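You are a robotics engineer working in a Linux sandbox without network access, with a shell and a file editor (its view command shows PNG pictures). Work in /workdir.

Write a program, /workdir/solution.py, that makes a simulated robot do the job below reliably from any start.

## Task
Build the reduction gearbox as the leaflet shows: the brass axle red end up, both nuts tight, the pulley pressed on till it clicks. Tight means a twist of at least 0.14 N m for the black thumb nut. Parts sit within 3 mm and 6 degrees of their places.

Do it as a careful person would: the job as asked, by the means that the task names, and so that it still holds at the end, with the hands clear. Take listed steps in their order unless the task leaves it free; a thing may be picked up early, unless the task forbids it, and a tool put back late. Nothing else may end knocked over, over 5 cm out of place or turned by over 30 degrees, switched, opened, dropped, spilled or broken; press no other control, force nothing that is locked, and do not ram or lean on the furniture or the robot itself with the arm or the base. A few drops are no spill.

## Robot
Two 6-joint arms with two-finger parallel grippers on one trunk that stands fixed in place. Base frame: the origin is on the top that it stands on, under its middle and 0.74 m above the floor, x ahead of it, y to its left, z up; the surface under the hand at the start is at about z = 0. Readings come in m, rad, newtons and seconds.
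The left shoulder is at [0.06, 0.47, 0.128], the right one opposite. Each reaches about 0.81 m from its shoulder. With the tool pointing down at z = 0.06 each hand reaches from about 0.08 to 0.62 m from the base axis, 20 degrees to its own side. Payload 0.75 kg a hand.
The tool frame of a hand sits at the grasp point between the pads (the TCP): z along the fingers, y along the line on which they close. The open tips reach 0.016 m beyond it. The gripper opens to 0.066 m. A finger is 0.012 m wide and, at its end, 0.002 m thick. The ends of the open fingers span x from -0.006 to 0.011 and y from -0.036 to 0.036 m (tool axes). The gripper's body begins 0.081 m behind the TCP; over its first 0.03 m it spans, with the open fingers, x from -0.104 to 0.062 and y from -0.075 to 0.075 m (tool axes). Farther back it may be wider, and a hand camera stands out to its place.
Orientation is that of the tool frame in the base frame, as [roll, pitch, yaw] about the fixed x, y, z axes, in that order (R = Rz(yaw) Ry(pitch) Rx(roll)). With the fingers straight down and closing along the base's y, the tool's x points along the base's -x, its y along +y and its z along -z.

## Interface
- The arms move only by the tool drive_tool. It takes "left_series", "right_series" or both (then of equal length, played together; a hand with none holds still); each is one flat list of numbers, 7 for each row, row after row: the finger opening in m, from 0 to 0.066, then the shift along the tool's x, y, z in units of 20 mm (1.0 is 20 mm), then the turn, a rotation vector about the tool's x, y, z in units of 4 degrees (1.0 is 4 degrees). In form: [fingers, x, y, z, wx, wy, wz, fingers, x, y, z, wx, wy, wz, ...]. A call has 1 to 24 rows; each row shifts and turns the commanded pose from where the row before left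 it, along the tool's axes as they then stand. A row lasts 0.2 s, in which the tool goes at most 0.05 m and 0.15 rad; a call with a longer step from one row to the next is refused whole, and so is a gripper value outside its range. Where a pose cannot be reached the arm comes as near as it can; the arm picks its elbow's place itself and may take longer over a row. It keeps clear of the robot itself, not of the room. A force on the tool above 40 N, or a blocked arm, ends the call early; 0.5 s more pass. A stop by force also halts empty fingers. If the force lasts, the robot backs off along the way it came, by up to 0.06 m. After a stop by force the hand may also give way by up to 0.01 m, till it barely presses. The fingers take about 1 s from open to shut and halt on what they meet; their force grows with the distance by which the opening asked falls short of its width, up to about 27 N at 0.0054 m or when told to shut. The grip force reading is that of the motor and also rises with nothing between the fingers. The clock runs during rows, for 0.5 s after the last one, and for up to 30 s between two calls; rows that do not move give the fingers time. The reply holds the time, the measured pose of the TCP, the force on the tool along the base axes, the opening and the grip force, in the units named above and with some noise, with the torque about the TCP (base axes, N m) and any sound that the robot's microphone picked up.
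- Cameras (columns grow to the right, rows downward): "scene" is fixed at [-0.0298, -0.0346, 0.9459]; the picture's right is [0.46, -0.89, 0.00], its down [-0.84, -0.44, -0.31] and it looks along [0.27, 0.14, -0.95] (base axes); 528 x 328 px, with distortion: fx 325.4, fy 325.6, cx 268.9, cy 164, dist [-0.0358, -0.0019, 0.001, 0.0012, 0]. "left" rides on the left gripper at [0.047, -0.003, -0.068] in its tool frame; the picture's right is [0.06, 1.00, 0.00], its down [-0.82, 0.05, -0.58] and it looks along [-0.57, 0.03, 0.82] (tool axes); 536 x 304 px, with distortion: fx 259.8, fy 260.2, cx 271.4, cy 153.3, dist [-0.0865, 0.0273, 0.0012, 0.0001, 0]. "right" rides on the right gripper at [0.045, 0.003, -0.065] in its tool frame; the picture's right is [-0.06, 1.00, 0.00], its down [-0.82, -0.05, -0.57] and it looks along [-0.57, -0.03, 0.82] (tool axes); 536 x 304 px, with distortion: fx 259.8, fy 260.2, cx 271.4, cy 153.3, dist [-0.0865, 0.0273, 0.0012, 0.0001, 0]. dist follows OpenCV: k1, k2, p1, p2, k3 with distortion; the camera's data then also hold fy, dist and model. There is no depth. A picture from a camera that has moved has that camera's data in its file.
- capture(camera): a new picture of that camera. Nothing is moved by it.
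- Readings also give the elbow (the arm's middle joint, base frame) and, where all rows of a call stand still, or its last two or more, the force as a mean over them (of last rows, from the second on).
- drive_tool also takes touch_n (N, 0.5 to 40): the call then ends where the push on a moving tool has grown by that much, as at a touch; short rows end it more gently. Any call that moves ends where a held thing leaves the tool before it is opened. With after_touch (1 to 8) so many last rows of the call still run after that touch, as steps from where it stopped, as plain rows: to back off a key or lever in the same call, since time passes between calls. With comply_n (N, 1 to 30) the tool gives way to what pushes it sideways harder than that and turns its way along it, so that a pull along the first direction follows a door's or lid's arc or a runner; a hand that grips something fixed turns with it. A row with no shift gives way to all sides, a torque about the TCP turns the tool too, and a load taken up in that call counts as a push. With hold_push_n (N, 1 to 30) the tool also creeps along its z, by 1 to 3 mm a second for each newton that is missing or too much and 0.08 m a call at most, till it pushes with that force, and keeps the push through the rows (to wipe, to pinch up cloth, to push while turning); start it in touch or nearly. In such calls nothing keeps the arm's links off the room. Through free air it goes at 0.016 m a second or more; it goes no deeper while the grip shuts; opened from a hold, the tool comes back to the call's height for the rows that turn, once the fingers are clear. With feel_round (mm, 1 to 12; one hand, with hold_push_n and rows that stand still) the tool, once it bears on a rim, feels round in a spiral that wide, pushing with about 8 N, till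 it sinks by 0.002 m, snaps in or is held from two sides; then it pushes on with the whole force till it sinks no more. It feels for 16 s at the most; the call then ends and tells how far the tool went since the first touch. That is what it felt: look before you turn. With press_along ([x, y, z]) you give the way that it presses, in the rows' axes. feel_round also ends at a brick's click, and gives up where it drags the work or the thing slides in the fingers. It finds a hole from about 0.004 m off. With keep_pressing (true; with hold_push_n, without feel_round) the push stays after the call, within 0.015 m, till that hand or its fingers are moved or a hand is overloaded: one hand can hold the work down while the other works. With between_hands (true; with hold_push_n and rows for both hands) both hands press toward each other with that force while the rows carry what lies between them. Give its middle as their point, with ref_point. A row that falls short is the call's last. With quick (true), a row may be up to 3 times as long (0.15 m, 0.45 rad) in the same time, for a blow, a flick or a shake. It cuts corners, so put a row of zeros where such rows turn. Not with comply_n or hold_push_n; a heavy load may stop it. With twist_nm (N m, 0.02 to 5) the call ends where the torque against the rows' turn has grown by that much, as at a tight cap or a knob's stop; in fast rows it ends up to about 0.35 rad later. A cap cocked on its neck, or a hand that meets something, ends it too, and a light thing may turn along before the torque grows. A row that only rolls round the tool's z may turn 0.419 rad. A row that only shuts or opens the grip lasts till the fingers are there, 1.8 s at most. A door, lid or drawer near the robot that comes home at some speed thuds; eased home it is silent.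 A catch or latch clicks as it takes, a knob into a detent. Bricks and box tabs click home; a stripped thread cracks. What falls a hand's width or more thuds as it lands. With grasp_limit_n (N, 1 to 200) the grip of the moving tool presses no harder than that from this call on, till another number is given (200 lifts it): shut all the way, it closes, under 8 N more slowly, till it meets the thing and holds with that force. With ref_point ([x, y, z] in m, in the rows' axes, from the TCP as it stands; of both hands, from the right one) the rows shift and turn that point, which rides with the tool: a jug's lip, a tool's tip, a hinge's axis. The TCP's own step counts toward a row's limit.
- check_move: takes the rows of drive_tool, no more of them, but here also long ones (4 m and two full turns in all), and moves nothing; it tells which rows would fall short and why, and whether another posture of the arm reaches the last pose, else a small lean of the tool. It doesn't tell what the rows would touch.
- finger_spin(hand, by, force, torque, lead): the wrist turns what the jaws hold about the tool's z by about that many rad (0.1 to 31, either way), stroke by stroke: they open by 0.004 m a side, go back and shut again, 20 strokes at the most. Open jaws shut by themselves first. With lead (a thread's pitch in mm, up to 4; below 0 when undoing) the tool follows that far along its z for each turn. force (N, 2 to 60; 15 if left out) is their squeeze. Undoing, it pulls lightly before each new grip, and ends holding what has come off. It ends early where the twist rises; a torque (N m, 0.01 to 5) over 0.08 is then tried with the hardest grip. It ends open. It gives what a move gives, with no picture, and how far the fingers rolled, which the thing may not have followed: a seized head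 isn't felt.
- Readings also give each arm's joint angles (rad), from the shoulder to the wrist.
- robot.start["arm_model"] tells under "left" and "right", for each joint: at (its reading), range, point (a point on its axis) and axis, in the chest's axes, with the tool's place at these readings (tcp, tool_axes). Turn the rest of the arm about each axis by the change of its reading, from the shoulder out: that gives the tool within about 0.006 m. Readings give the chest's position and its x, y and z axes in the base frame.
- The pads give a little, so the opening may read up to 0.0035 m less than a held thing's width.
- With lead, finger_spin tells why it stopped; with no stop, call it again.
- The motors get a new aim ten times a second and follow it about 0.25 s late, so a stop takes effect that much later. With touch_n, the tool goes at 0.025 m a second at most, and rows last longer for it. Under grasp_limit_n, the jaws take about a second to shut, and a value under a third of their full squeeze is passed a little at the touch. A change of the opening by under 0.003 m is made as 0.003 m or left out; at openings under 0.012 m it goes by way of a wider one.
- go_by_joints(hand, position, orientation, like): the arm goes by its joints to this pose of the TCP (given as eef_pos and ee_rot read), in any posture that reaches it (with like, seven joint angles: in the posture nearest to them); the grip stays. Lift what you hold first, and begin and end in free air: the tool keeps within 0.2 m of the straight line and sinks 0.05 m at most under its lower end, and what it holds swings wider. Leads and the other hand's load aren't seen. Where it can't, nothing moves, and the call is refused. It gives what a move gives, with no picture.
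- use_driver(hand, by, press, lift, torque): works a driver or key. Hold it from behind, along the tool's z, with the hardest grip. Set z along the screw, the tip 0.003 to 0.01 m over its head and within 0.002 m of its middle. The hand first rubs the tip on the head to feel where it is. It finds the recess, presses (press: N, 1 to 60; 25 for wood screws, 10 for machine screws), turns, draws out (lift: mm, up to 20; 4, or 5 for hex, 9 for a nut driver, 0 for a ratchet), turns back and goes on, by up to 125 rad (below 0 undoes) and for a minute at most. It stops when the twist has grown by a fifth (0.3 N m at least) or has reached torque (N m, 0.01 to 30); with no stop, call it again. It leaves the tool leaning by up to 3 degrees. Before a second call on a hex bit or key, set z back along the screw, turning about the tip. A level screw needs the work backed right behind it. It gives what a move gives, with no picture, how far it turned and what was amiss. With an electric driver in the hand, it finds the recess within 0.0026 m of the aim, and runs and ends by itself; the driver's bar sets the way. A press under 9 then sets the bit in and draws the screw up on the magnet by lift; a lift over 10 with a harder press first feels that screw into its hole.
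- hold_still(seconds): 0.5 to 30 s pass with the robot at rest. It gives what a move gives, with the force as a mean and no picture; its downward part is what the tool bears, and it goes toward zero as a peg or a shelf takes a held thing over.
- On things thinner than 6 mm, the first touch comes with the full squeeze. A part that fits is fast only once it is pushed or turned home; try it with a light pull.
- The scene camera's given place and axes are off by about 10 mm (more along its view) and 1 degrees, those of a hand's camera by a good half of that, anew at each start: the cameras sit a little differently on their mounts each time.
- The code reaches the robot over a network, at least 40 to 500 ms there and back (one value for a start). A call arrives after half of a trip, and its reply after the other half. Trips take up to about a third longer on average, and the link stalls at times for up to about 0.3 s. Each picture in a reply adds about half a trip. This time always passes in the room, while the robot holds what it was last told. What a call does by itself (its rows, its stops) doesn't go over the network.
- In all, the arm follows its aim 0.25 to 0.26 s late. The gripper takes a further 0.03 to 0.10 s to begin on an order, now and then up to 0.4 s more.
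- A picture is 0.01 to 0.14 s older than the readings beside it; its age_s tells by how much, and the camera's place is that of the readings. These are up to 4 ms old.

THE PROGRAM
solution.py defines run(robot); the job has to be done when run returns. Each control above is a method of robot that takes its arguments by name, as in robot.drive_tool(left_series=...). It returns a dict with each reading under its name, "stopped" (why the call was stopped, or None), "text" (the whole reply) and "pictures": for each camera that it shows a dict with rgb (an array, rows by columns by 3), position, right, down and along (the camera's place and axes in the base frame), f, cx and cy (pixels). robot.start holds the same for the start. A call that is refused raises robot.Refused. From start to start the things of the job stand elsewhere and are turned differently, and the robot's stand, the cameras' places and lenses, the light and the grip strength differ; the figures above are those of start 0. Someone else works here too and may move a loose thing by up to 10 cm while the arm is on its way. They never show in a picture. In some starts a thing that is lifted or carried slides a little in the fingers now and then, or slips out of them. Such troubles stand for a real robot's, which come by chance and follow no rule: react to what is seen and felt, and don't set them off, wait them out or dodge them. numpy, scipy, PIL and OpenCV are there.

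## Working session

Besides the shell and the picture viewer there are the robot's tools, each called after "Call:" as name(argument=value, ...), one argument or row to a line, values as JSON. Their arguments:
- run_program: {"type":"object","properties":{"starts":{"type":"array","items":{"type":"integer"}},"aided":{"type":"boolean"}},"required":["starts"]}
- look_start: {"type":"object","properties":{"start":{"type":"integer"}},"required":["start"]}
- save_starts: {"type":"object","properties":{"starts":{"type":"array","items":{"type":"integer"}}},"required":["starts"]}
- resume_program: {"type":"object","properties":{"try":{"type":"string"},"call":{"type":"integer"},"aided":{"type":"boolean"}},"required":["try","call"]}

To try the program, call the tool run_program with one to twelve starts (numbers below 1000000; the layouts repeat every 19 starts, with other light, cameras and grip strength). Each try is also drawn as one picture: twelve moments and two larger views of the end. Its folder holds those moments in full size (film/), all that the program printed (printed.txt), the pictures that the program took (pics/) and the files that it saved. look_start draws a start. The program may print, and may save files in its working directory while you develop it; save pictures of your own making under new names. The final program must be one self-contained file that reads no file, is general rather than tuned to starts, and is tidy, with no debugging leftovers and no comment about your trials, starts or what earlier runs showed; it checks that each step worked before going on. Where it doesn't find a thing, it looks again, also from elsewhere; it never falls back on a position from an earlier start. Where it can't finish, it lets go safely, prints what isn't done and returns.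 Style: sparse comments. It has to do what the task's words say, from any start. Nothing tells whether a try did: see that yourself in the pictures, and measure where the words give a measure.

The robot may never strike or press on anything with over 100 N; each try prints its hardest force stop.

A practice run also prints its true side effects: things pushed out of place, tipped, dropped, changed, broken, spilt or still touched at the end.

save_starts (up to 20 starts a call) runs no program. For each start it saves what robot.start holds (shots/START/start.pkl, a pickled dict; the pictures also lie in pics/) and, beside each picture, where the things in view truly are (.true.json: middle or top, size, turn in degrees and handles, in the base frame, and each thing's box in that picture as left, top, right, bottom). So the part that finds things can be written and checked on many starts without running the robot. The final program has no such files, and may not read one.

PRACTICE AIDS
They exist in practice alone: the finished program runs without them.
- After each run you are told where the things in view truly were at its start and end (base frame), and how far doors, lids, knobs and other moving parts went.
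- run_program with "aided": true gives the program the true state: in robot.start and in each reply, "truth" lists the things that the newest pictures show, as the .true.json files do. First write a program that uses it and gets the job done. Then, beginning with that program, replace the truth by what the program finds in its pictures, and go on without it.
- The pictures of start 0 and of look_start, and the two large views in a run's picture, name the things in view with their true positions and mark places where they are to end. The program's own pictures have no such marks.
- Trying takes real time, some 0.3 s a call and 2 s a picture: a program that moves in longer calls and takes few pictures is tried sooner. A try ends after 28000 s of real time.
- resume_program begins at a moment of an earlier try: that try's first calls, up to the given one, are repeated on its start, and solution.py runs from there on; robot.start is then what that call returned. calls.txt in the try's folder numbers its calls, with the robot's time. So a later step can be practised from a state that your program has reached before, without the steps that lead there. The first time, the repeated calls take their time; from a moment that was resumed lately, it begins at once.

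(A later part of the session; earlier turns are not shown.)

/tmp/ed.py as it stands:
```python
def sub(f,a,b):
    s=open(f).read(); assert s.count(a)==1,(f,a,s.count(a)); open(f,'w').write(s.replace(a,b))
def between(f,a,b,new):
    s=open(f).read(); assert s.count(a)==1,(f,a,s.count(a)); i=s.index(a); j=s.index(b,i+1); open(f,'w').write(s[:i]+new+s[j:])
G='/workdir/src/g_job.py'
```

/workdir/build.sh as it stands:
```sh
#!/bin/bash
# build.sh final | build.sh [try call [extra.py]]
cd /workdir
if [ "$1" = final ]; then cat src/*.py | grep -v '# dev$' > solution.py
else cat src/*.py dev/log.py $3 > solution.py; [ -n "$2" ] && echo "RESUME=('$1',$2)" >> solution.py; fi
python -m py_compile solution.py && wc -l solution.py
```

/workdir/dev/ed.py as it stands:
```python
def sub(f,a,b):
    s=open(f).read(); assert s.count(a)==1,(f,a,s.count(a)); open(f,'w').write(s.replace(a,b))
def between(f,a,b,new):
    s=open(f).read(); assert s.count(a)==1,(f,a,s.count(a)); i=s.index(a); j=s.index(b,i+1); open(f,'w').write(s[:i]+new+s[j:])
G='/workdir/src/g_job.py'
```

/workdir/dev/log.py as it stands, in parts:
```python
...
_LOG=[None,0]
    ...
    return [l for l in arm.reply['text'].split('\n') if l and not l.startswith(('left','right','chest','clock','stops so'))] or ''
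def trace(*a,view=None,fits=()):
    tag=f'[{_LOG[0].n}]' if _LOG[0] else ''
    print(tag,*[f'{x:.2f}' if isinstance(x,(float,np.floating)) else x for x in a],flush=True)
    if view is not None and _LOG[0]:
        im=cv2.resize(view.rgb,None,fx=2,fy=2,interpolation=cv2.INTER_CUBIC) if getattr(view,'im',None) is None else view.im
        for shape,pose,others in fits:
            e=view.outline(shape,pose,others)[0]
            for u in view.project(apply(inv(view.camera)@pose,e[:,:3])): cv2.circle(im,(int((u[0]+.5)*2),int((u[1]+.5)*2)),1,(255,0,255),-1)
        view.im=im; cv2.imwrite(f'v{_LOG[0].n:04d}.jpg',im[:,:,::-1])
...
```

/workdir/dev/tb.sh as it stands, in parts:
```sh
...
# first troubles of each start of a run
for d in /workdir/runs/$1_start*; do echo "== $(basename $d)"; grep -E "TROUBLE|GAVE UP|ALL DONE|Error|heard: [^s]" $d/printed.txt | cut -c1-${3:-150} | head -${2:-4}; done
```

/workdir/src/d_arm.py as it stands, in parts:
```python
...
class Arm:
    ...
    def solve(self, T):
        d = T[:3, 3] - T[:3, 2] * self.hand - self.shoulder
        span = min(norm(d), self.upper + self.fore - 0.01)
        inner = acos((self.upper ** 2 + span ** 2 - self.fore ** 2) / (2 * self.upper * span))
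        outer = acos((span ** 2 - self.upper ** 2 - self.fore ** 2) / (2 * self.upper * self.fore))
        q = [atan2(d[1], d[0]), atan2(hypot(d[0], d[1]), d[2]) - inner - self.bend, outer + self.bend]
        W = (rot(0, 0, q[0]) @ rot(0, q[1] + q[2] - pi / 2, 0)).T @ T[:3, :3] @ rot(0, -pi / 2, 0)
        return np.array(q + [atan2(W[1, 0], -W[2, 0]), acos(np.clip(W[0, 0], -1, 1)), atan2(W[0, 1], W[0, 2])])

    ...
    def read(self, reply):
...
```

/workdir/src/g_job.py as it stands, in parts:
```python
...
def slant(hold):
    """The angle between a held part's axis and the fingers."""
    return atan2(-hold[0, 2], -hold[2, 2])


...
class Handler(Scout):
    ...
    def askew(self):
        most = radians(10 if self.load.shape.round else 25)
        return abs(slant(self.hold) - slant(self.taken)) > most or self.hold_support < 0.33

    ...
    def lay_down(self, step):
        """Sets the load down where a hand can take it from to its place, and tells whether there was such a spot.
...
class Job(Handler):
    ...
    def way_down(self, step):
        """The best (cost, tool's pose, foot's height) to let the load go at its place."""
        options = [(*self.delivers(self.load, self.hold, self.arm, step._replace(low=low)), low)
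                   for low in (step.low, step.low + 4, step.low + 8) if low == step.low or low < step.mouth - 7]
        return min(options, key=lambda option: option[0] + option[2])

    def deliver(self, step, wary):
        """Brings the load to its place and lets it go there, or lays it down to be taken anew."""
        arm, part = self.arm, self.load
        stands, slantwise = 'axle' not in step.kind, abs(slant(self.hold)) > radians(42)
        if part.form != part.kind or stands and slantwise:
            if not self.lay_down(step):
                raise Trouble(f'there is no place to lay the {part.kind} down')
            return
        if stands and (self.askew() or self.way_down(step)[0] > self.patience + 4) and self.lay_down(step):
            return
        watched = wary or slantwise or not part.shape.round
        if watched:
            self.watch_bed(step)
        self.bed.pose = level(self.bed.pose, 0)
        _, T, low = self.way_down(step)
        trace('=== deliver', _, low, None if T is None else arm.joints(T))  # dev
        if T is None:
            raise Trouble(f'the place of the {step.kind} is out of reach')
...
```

```bash
cd /workdir && awk -F'[][]' '$2>=630 && $2<=700' runs/044_start57/printed.txt | cut -c1-190; sed -i 's/^    except (Trouble,Impasse) as e: trace(.GAVE UP.,e); job.withdraw()$/&/' dev/log.py; tail -16 dev/log.py
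```

```text
[631] settled 2 [ 0.6 -0.7 -0.2] [1.5 2.4 3. ]
[632] sees thumb nut 0.87 1.00 [-0.1  0.1  1.  -0.  -0.1  0.1] in tool [ 4.1  1.1 21.4] true None
[633] shut 20.70 33.00 [1.4 0.8 1.6]
[635] held 20.70 0.94 0.76 moved [-0.3 -0.  -0.2] up [-22.3   0.3] est [490.  -66.8  32.4] true None
[635] === deliver 0.58 78 [ 1.4 -0.   2.1  0.   0.7 -0.1]
[635] span [np.float64(-2.9)] [np.float64(2.9000000000000052)]
[640] held 20.70 0.90 0.78 moved [-0.2 -0.1  0.3] up [-21.9   0.3] est [111.1 -82.5 114.2] true None
[640] bed 0.72 0.29 [-1.6 -1.1  1.5  0.   0.1 -0.4] at [196.5 -78.7   1.5] true None
[642] held 20.70 0.90 0.78 moved [-0.2 -0.   0.2] up [-21.9   0.4] est [112.6 -79.5  99.2] true None
[642] bed 0.67 0.45 [ 0.2 -0.1  0.   0.  -0.1  0. ] at [196.3 -78.7   1.5] true None
[644] held 20.70 0.91 0.78 moved [-0.1 -0.   0.1] up [-21.9   0.4] est [111.1 -79.6  89. ] true None
[644] bed 0.64 0.44 [-0.  -0.2 -0.   0.  -0.   0. ] at [196.3 -78.5   1.5] true None
[644] hover [0. 0.] [ 1.  -0.4  6.5]
[645] hover [0. 0.] [-0.   0.7  6.7]
[646] hover [0. 0.] [-0.1  0.2  6.7]
[647]   bear 4 0 to 80 [-0.5 -1.4 80.2] [ 0.4 -0.6  6. ] 
[648]   bear 4 0 to 77.65 [-0.3 -1.3 80.2] [0.4 0.2 7.6] 
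[649]   bear 4 0.80 to 77.65 [ 0.5  1.2 77.3] [-0.1  1.1  6.7] 
[651] turned [-0.   6.9 75.8] [-1.3 -7.3  7.1]
[652] pull [ 3.   9.8 71.6] [-0.   6.4 -8.9]
[653] pull [ 2.8  9.8 71.7] [-0.7 -0.2 -3.6]
[657] nut 2.50 0.69 [11.6 -2.7 15. ] [-2.9 -4.8 -0.4] true None
[659] settled 1 [-0.3 -0.5 -1. ] [-0.3  2.3  0.3]
[660] nut 2.50 0.75 [ 1.4 -0.5 21. ] [-0.3  0.1 -0.6] true None
[662] TROUBLE the right hand fell short of its aim 
[669] bed 0.71 0.84 [ 3.8  4.6  0.4  0.1 -0.1  2.3] at [192.6 -83.1   0.4] true None
[669] inspect thumb nut 0.83 1.00 [ 0.  -0.5  3.4] or 0.83 [ 0.1 -0.1  3.8] true None
[669] span [np.float64(-2.9)] [np.float64(2.9000000000000052)]
[675] nut 2.50 0.31 [ 5.3 -0.1 41.7] [-2.1 -3.8 -0.9] true None
[675] TROUBLE the nut is not seen on its stud 
[682] bed 0.71 0.84 [ 0.2 -0.   0.2  0.1  0.  -0. ] at [192.5 -83.    0.2] true None
[682] inspect thumb nut 0.85 1.00 [ 0.1 -0.5  3.5] or 0.85 [ 0.1 -0.2  3.8] true None
[682] span [np.float64(-2.9)] [np.float64(2.9000000000000052)]
[688] nut 2.50 0.76 [-1.2  0.2 43.3] [ 0.   0.4 -0.7] true None
[689] settled 0 [-0.4 -0.2 -0.8] [ 0.9 -0.3 -1.3]
[690] nut 2.50 0.75 [ 1.   0.2 20.7] [ 0.2 -0.3 -0.5] true None
[692] stroke 5.79 False 0 21.10 [-0.7 -4.7  0.5] [0.02, 0.01, 0.07] 
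[695] nut 8.29 0.74 [-0.8 -0.2 20.5] [-0.1 -1.5 -0. ] true None
[697] settled 1 [0.1 0.5 0.7] [-0.3  0.9  0.3]
[699] stroke 5.78 False 0 21.10 [-0.2 -1.7 -0.6] [-0.02, -0.08, 0.06] 
        v=View.__new__(View); v.__dict__.update(d); v.rgb=cv2.imdecode(d['png'],1); v.arm=[a for a in job.arms if a.side==d['side']][0]; v.prepare(); job.views.append(v)
LIMIT,RESUME=9000,None
def run(robot):
    robot=Logged(robot)
    if RESUME:
        import glob
        robot.n=RESUME[1]
        job=_U(open(sorted(glob.glob(f'/workdir/runs/{RESUME[0]}/ck_{RESUME[1]:04d}_*.pkl'))[-1],'rb')).load()
        restore_views(job,f'/workdir/runs/{RESUME[0]}')
    else:
        job=Job(robot); job.survey()
    try: main(job)
    except (Trouble,Impasse) as e: trace('GAVE UP',e); job.withdraw()

def main(job):
    job.build(); job.withdraw(); trace('ALL DONE', job.arm.reply['clock'], _tm.time()-_LOG[0].t0)
```

```bash
cd /workdir && grep -H "=== plan Step(kind='thumb nut'" runs/04[1-4]_start*/printed.txt | grep -v "lean 0.00\|lean -0.00" | sed 's/Step([^)]*)//' | cut -c1-150; echo; grep -H "\] turned" runs/04[134]_start*/printed.txt | awk -F'[][]' '{n=split($4,a," "); if (a[1]*a[1]+a[2]*a[2]>6) print}' | cut -c1-120
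```

```text
runs/043_start53/printed.txt:[620] === plan  thumb nut 1.51 left lean 8.00 [-0.8  0.8  1.1 -0.   1.1  0.3]
runs/044_start57/printed.txt:[620] === plan  thumb nut 3.81 right lean 24.00 [ 0.9  0.8  1.2 -0.5  1.   1.2]

runs/041_start44/printed.txt:[857] turned [ 3.   0.2 78.2] [-1.8  4.7  7.6]
runs/041_start47/printed.txt:[558] turned [-2.7  0.9 76.9] [-3.5  8.7  8.5]
runs/043_start53/printed.txt:[658] turned [ 3.4  1.6 76.7] [-3.   6.1  6.5]
runs/043_start54/printed.txt:[775] turned [-0.7 -2.4 78.1] [-2.9  5.1  6.3]
runs/044_start57/printed.txt:[651] turned [-0.   6.9 75.8] [-1.3 -7.3  7.1]
runs/044_start59/printed.txt:[624] turned [-2.6 -0.3 78.7] [-3.   6.5  8.5]
runs/044_start62/printed.txt:[575] turned [ 2.4 -2.1 79.6] [-3.   5.7  9. ]
runs/044_start64/printed.txt:[523] turned [-1.3 -2.1 77.9] [-4.7  5.9  7.8]
runs/044_start66/printed.txt:[568] turned [ 3.2 -3.7 80.2] [-2.4  0.6  9.9]
runs/044_start66/printed.txt:[581] turned [ 1.5 -3.6 80.5] [-2.8  2.1  7.8]
runs/044_start66/printed.txt:[594] turned [ 2.  -4.8 80.5] [-2.7  0.4  7. ]
runs/044_start66/printed.txt:[607] turned [-2.5 -1.5 77.5] [-1.9  3.2  7.7]
```

```bash
cd /workdir && awk -F'[][]' '$2>=545 && $2<=622' runs/044_start66/printed.txt | cut -c1-160 | grep -v hover
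```

```text
[545] sees thumb nut 0.84 1.00 [-0.   0.  -0.2  0.   0.  -0. ] in tool [  3.3  -0.5 130.9] true None
[547] settled 0 [-1.1 -1.3  0.1] [-0.4  0.3 -0.9]
[548] sees thumb nut 0.73 1.00 [ 0.1 -0.1 -0.1 -0.  -0.   0.1] in tool [-0.   1.3 40.2] true None
[549] settled 0 [0.2 0.1 0.1] [ 0.8  0.6 -1. ]
[550] sees thumb nut 0.66 1.00 [-0.3  0.   0.3 -0.  -0.1  0. ] in tool [ 0.9 -0.8 25.1] true None
[551] settled 0 [-0.   0.3  0.4] [-0.5  0.4  0.4]
[552] sees thumb nut 0.59 1.00 [ 0.2  0.   0.3 -0.1 -0.1  0. ] in tool [-0.4 -0.7 20.9] true None
[553] shut 20.50 33.00 [ 0.3 -0.1 -0. ]
[555] held 20.50 0.84 0.80 moved [ 0.6 -0.1 -0.3] up [ 0.6 -0.1] est [364.8 142.4  32.8] true None
[555] === deliver 0.10 78 [-1.3  0.   2.   0.   1.1 -0.1]
[555] span [np.float64(-2.9)] [np.float64(2.9000000000000052)]
[559] held 20.50 0.83 0.78 moved [ 0.2  0.  -0.3] up [ 0.6 -0.1] est [167.6 153.6 116.1] true None
[559] bed 0.73 0.24 [-0.  -0.4  0.4 -0.4  0.5  0.2] at [196.7  75.5   0.4] true None
[561] held 20.50 0.81 0.80 moved [ 0.1 -0.  -0.3] up [ 0.6 -0.1] est [167.3 152.7  99.6] true None
[561] bed 0.78 0.19 [-0.3  0.2 -0.2 -0.   0.3  0.1] at [196.8  75.9   0.2] true None
[563] held 20.50 0.83 0.78 moved [ 0.2  0.  -0.2] up [0. 0.] est [168.7 151.2  89.8] true None
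[563] bed 0.85 0.16 [ 0.2 -0.3  0.2 -0.  -0.1 -0. ] at [196.6  75.6   0.4] true None
[565]   bear 4 0 to 80 [ 1.5  0.8 80.1] [0.2 0.7 5.7] 
[566]   bear 4 0 to 77.61 [ 1.3  0.7 80.2] [ 0.6 -0.4  9.5] 
[567]   bear 4 0.80 to 77.61 [ 1.9  0.1 79.9] [ 0.2 -1.1 10.6] 
[568] turned [ 3.2 -3.7 80.2] [-2.4  0.6  9.9]
[569] pull [ 3.  -3.1 81.6] [ 0.3 -1.2 -1.1]
[570] pull [ 3.6 -4.5 84.4] [ 0.1 -1.3 -1. ]
[573] held 20.50 0.83 0.78 moved [-0.   0.  -0.2] up [0.9 0.1] est [165.2 146.7  89.6] true None
[578]   bear 4 0 to 80 [ 1.3 -0.5 80.5] [0.  0.4 4. ] 
[579]   bear 4 0 to 77.98 [ 1.1 -0.4 80.3] [-0.7 -0.4  6.3] 
[580]   bear 4 0.80 to 77.98 [ 0.9  0.  80.3] [-0.5 -0.5  6.5] 
[581] turned [ 1.5 -3.6 80.5] [-2.8  2.1  7.8]
[582] pull [ 2.2 -3.7 83.9] [ 0.1 -0.9 -0.9]
[583] pull [ 0.  -3.6 86. ] [-0.1 -0.2 -1.1]
[586] held 20.50 0.83 0.78 moved [-0.1 -0.1 -0. ] up [1.4 0.3] est [165.3 149.   91.4] true None
[591]   bear 4 0 to 80 [ 2.2 -0.  80.3] [0.1 0.8 5. ] 
[592]   bear 4 0 to 77.81 [ 2.3 -0.1 80.3] [0.3 0.4 8.7] 
[593]   bear 4 0.80 to 77.81 [ 2.1 -0.4 80.3] [ 0.7 -0.8 11.4] 
[594] turned [ 2.  -4.8 80.5] [-2.7  0.4  7. ]
[595] pull [ 2.6 -5.2 89.5] [-0.1  2.2 -0.1]
[596] pull [ 2.  -4.2 92.8] [ 0.4 -0.9 -0.9]
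[599] held 20.50 0.83 0.78 moved [ 0.1 -0.  -0.1] up [1.4 0.4] est [165.3 149.5  87.2] true None
[604]   bear 4 0 to 80 [-0.9 -0.5 79.4] [-0.7  2.3  2.2] 
[605]   bear 4 0 to 76.91 [-1.  -0.9 78.8] [-0.9  4.5  7.9] 
[606]   bear 4 0.80 to 76.91 [-0.8 -1.2 78.6] [-2.   1.2 11.2] 
[607] turned [-2.5 -1.5 77.5] [-1.9  3.2  7.7]
[608] pull [-2.8 -2.1 79.1] [  1.2  -2.4 -13.4]
[609] pull [-2.9 -1.9 79.1] [  0.6  -2.7 -12.7]
[613] nut 2.50 0.76 [ 1.5 -0.5 19.8] [-1.6  0.8  0.1] true None
[614] settled 0 [ 0.5  0.7 -0.5] [-0.3  0.1 -0.8]
[616] stroke 5.79 False 0 21.30 [ 0.3 -0.1 -0.5] [0.05, 0.01, 0.06] 
[619] nut 8.29 0.75 [-1.5  0.5 21.8] [-0.   0.5 -0.2] true None
[621] stroke 5.78 False 0 21.10 [ 1.  -2.4 -0.9] [0.05, -0.03, 0.02] 
```

```bash
cd /workdir && python - <<'E'
exec(open('dev/ed.py').read())
sub(G,"""        if stands and (self.askew() or self.way_down(step)[0] > self.patience + 4) and self.lay_down(step):
""","""        awry = self.askew() or step.kind == 'thumb nut' and abs(slant(self.taken)) > radians(5)
        if stands and (awry or self.way_down(step)[0] > self.patience + 4) and self.lay_down(step):
""")
E
grep -H -E ": the part slipped|is not in the fingers" runs/0[2-4]*_start*/printed.txt | grep -v TROUBLE | sed 's/runs.//; s/.printed.txt//' | cut -c1-60 | awk -F: '{split($1,a,"start"); k=a[2]":"$2; if(!(k in s)){s[k]=1; printf "%s  ", k}}'; echo; ls runs/044_start57/ck_06*; ./build.sh 044_start57 620
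```

```text
0:steel axle  1:thumb nut  13:thumb nut  2:white gear  9:brass axle  2:motor  9:long collar  9:yellow gear  9:thumb nut  5:steel axle  32:thumb nut  22:white gear  43:bridge plate  52:steel axle  61:thumb nut  62:green gear  63:motor  
runs/044_start57/ck_0620_step.pkl
runs/044_start57/ck_0662_step.pkl
runs/044_start57/ck_0666_recovered.pkl
runs/044_start57/ck_0675_step.pkl
runs/044_start57/ck_0679_recovered.pkl
2240 solution.py
```

Call:
resume_program(
  try="044_start57",
  call=620,
)

```text
start 57: the program ran to its end; ended at 1300 s after 160 calls; force stops 0; side effects: none; picture: runs/045_start57/film.png
truly, at the start (base frame, m): gearbox bed middle [0.193, -0.076, 0.041], turned -177.0 degrees; pinion motor middle [0.263, 0.371, 0.018], turned -79.0 degrees; short collar middle [0.479, 0.175, 0.005], turned -52.0 degrees; long collar middle [0.213, 0.073, 0.009], turned -79.0 degrees; white nylon gear middle [0.307, -0.212, 0.008], turned 140.0 degrees; yellow nylon gear middle [0.489, -0.007, 0.008], turned 86.0 degrees; green nylon gear middle [0.268, 0.138, 0.007], turned 87.0 degrees; bridge plate middle [0.415, 0.0, 0.015], turned -90.0 degrees; black thumb nut middle [0.488, -0.068, 0.006], turned 140.0 degrees; black thumb nut middle [0.263, 0.063, 0.006], turned -143.0 degrees; output pulley middle [0.235, -0.2, 0.007], turned 14.0 degrees; leaflet middle [0.634, 0.03, 0.133], turned -90.0 degrees; tall spacer middle [0.345, -0.335, 0.014], turned -90.0 degrees; brass thumb nut middle [0.41, -0.334, 0.008], turned -90.0 degrees; long battery cell middle [0.273, -0.365, 0.012], turned -90.0 degrees; long battery cell middle [0.227, -0.365, 0.012], turned -90.0 degrees
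truly, at the end (base frame, m): gearbox bed middle [0.193, -0.081, 0.041], turned -178.0 degrees; pinion motor middle [0.248, -0.079, 0.024], turned -75.0 degrees; short collar middle [0.186, -0.081, 0.039], turned -46.0 degrees; white nylon gear middle [0.218, -0.08, 0.042], turned 97.0 degrees; yellow nylon gear middle [0.186, -0.081, 0.051], turned -126.0 degrees; green nylon gear middle [0.151, -0.082, 0.059], turned 54.0 degrees; bridge plate middle [0.194, -0.08, 0.07], turned -178.0 degrees; black thumb nut middle [0.109, -0.084, 0.079], turned -95.0 degrees; black thumb nut middle [0.277, -0.078, 0.079], turned -64.0 degrees; output pulley middle [0.151, -0.082, 0.084], turned -9.0 degrees; yellow drive motor middle [0.245, -0.465, 0.011], turned -90.0 degrees; drive wheel middle [0.365, -0.46, 0.03], turned 90.0 degrees; long battery cell middle [0.273, -0.365, 0.012], turned -90.0 degrees; tall spacer middle [0.345, -0.385, 0.014], turned -90.0 degrees; robot chassis middle [0.31, -0.61, 0.042], turned -90.0 degrees; long battery cell middle [0.227, -0.365, 0.012], turned -90.0 degrees
 [-0.5  0.4  0.8] [0.07, 0.01, -0.11] ['stopped in row 5 (right hand): the torque grew by the amount asked; the commanded pose is now the measured one']
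[739] bed 0.70 0.85 [1.  3.1 0.5 0.  0.  0.9] at [195.3 -81.1   0.5] true None
[739] inspect thumb nut 0.79 1.00 [ 0.1 -0.1 -0.8] or 0.79 [ 0.1  0.1 -0.6] true None
[739] === plan Step(kind='pulley', x=42.2, seat=77, low=77, mouth=88) pulley 0.07 right lean 0.00 [ 1.   0.2  2.1 -0.1  0.9  0.6]
[741] sees pulley 0.88 1.00 [-0.6  0.6 -0.5 -0.1 -0.  -2.7] in tool [  0.6   1.6 127.8] true None
[743] settled 0 [-1.6 -0.5  0.7] [-0.2 -0.5 -1.2]
[744] sees pulley 0.87 1.00 [ 0.1  0.2 -0.   0.1 -0.1 -0.3] in tool [-0.1 -0.2 42.8] true None
[745] settled 0 [ 0.8  0.2 -0.2] [ 0.2 -0.5 -0.6]
[746] sees pulley 0.85 1.00 [ 0.2  0.  -0.1  0.3 -0.2  0.1] in tool [ 2.5  0.4 24.9] true None
[748] settled 1 [ 0.2 -0.3  0.4] [ 1.2  1.3 -0.5]
[749] sees pulley 0.85 1.00 [ 0.   0.   0.2  0.1 -0.3  0. ] in tool [ 2.1  0.4 20.5] true None
[750] shut 32.40 34.00 [0.7 0.5 0. ]
[752] held 32.40 0.74 0.82 moved [ 0.1 -0.  -0.1] up [-1.4  0. ] est [ 235.7 -200.3   34.2] true None
[752] === deliver 0.06 77 [ 1.4  0.2  1.7 -0.1  1.2  1.4]
[755] held 32.40 0.78 0.81 moved [-0.   0.  -0.2] up [0.3 0.1] est [153.6 -83.8 122.7] true None
[755] bed 0.78 0.41 [-0.1 -0.2  1.3  0.4  0.1 -0.1] at [195.4 -80.9   1.3] true None
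[757] held 32.40 0.78 0.81 moved [ 0.1  0.  -0.1] up [0.2 0.1] est [150.9 -83.4 104.1] true None
[757] bed 0.75 0.50 [ 0.4 -0.   0.2  0.  -0.1  0.1] at [195.  -80.9   1.5] true None
[759] held 32.40 0.83 0.81 moved [ 0. -0. -0.] up [0.3 0.1] est [152.  -81.1  95.3] true None
[759] bed 0.74 0.52 [ 0.3 -0.1  0.2 -0.  -0.  -0. ] at [194.8 -80.8   1.7] true None
[759] hover [0. 0.] [ 0.8 -0.   5.7]
[760] hover [0. 0.] [-0.4 -0.6  5.6]
[761] hover [0. 0.] [-0.3 -0.7  5.7]
[762] hover [0. 0.] [ 0.2 -0.1  6.2]
[763]   bear 4 0 to 87 [-0.2 -1.2 85.9] [-0.1  0.   0.8] 
[764]   bear 4 0 to 83.39 [-0.2  0.4 81.2] [0.6 0.2 0.6] 
[765]   bear 4 0 to 78.67 [-0.5 -0.9 76.4] [0.5 1.5 7.5] 
[766]   bear 8 0.00 to 77 [-0.4  0.5 76.6] [ 0.3 -0.   6.9] 
[767]   bear 12 0.00 to 77 [-0.5  0.2 76.5] [0.2 0.1 8.9] 
[768]   bear 16 0.00 to 77 [-0.1 -0.3 76.5] [-0.4 -0.7 12. ] 
[769]   bear 20 0.00 to 77 [-0.2  0.1 75.5] [-0.2 -0.1 14.5] ['heard: snap']
[775] bed 0.72 0.74 [-0.7  0.6  0.4  0.   0.2  0.1] at [195.5 -81.4   0.4] true None
[775] inspect pulley 0.87 1.00 [-0.1 -0.2 -1.3] or 0.87 [-0.1 -0.1 -1.2] true None
[780] ALL DONE 1300.00 384.65
```

```bash
cd /workdir && python - <<'E'
exec(open('dev/ed.py').read())
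A='/workdir/src/d_arm.py'
sub(A,"span = min(norm(d), self.upper + self.fore - 0.01)","span = max(abs(self.upper - self.fore) + 1, min(norm(d), self.upper + self.fore - 0.01))")
sub('/workdir/dev/log.py',"else x for x in a],flush=True)","else x for x in a],flush=True,file=_TF())")
sub('/workdir/dev/log.py',"def trace(*a,","""_TFS=[]
def _TF():
    if not _LOG[0]: return None
    if not _TFS: _TFS.append(open('trace.txt','w'))
    return _TFS[0]
def trace(*a,""")
E
sed -i 's|\$d/printed.txt|$(ls $d/trace.txt 2>/dev/null \|\| echo $d/printed.txt)|' dev/tb.sh; cat dev/tb.sh; ./build.sh; rm -rf dev/src_046; cp -r src dev/src_046
```

```text
#!/bin/bash
# first troubles of each start of a run
for d in /workdir/runs/$1_start*; do echo "== $(basename $d)"; grep -E "TROUBLE|GAVE UP|ALL DONE|Error|heard: [^s]" $(ls $d/trace.txt 2>/dev/null || echo $d/printed.txt) | cut -c1-${3:-150} | head -${2:-4}; done
2244 solution.py
```

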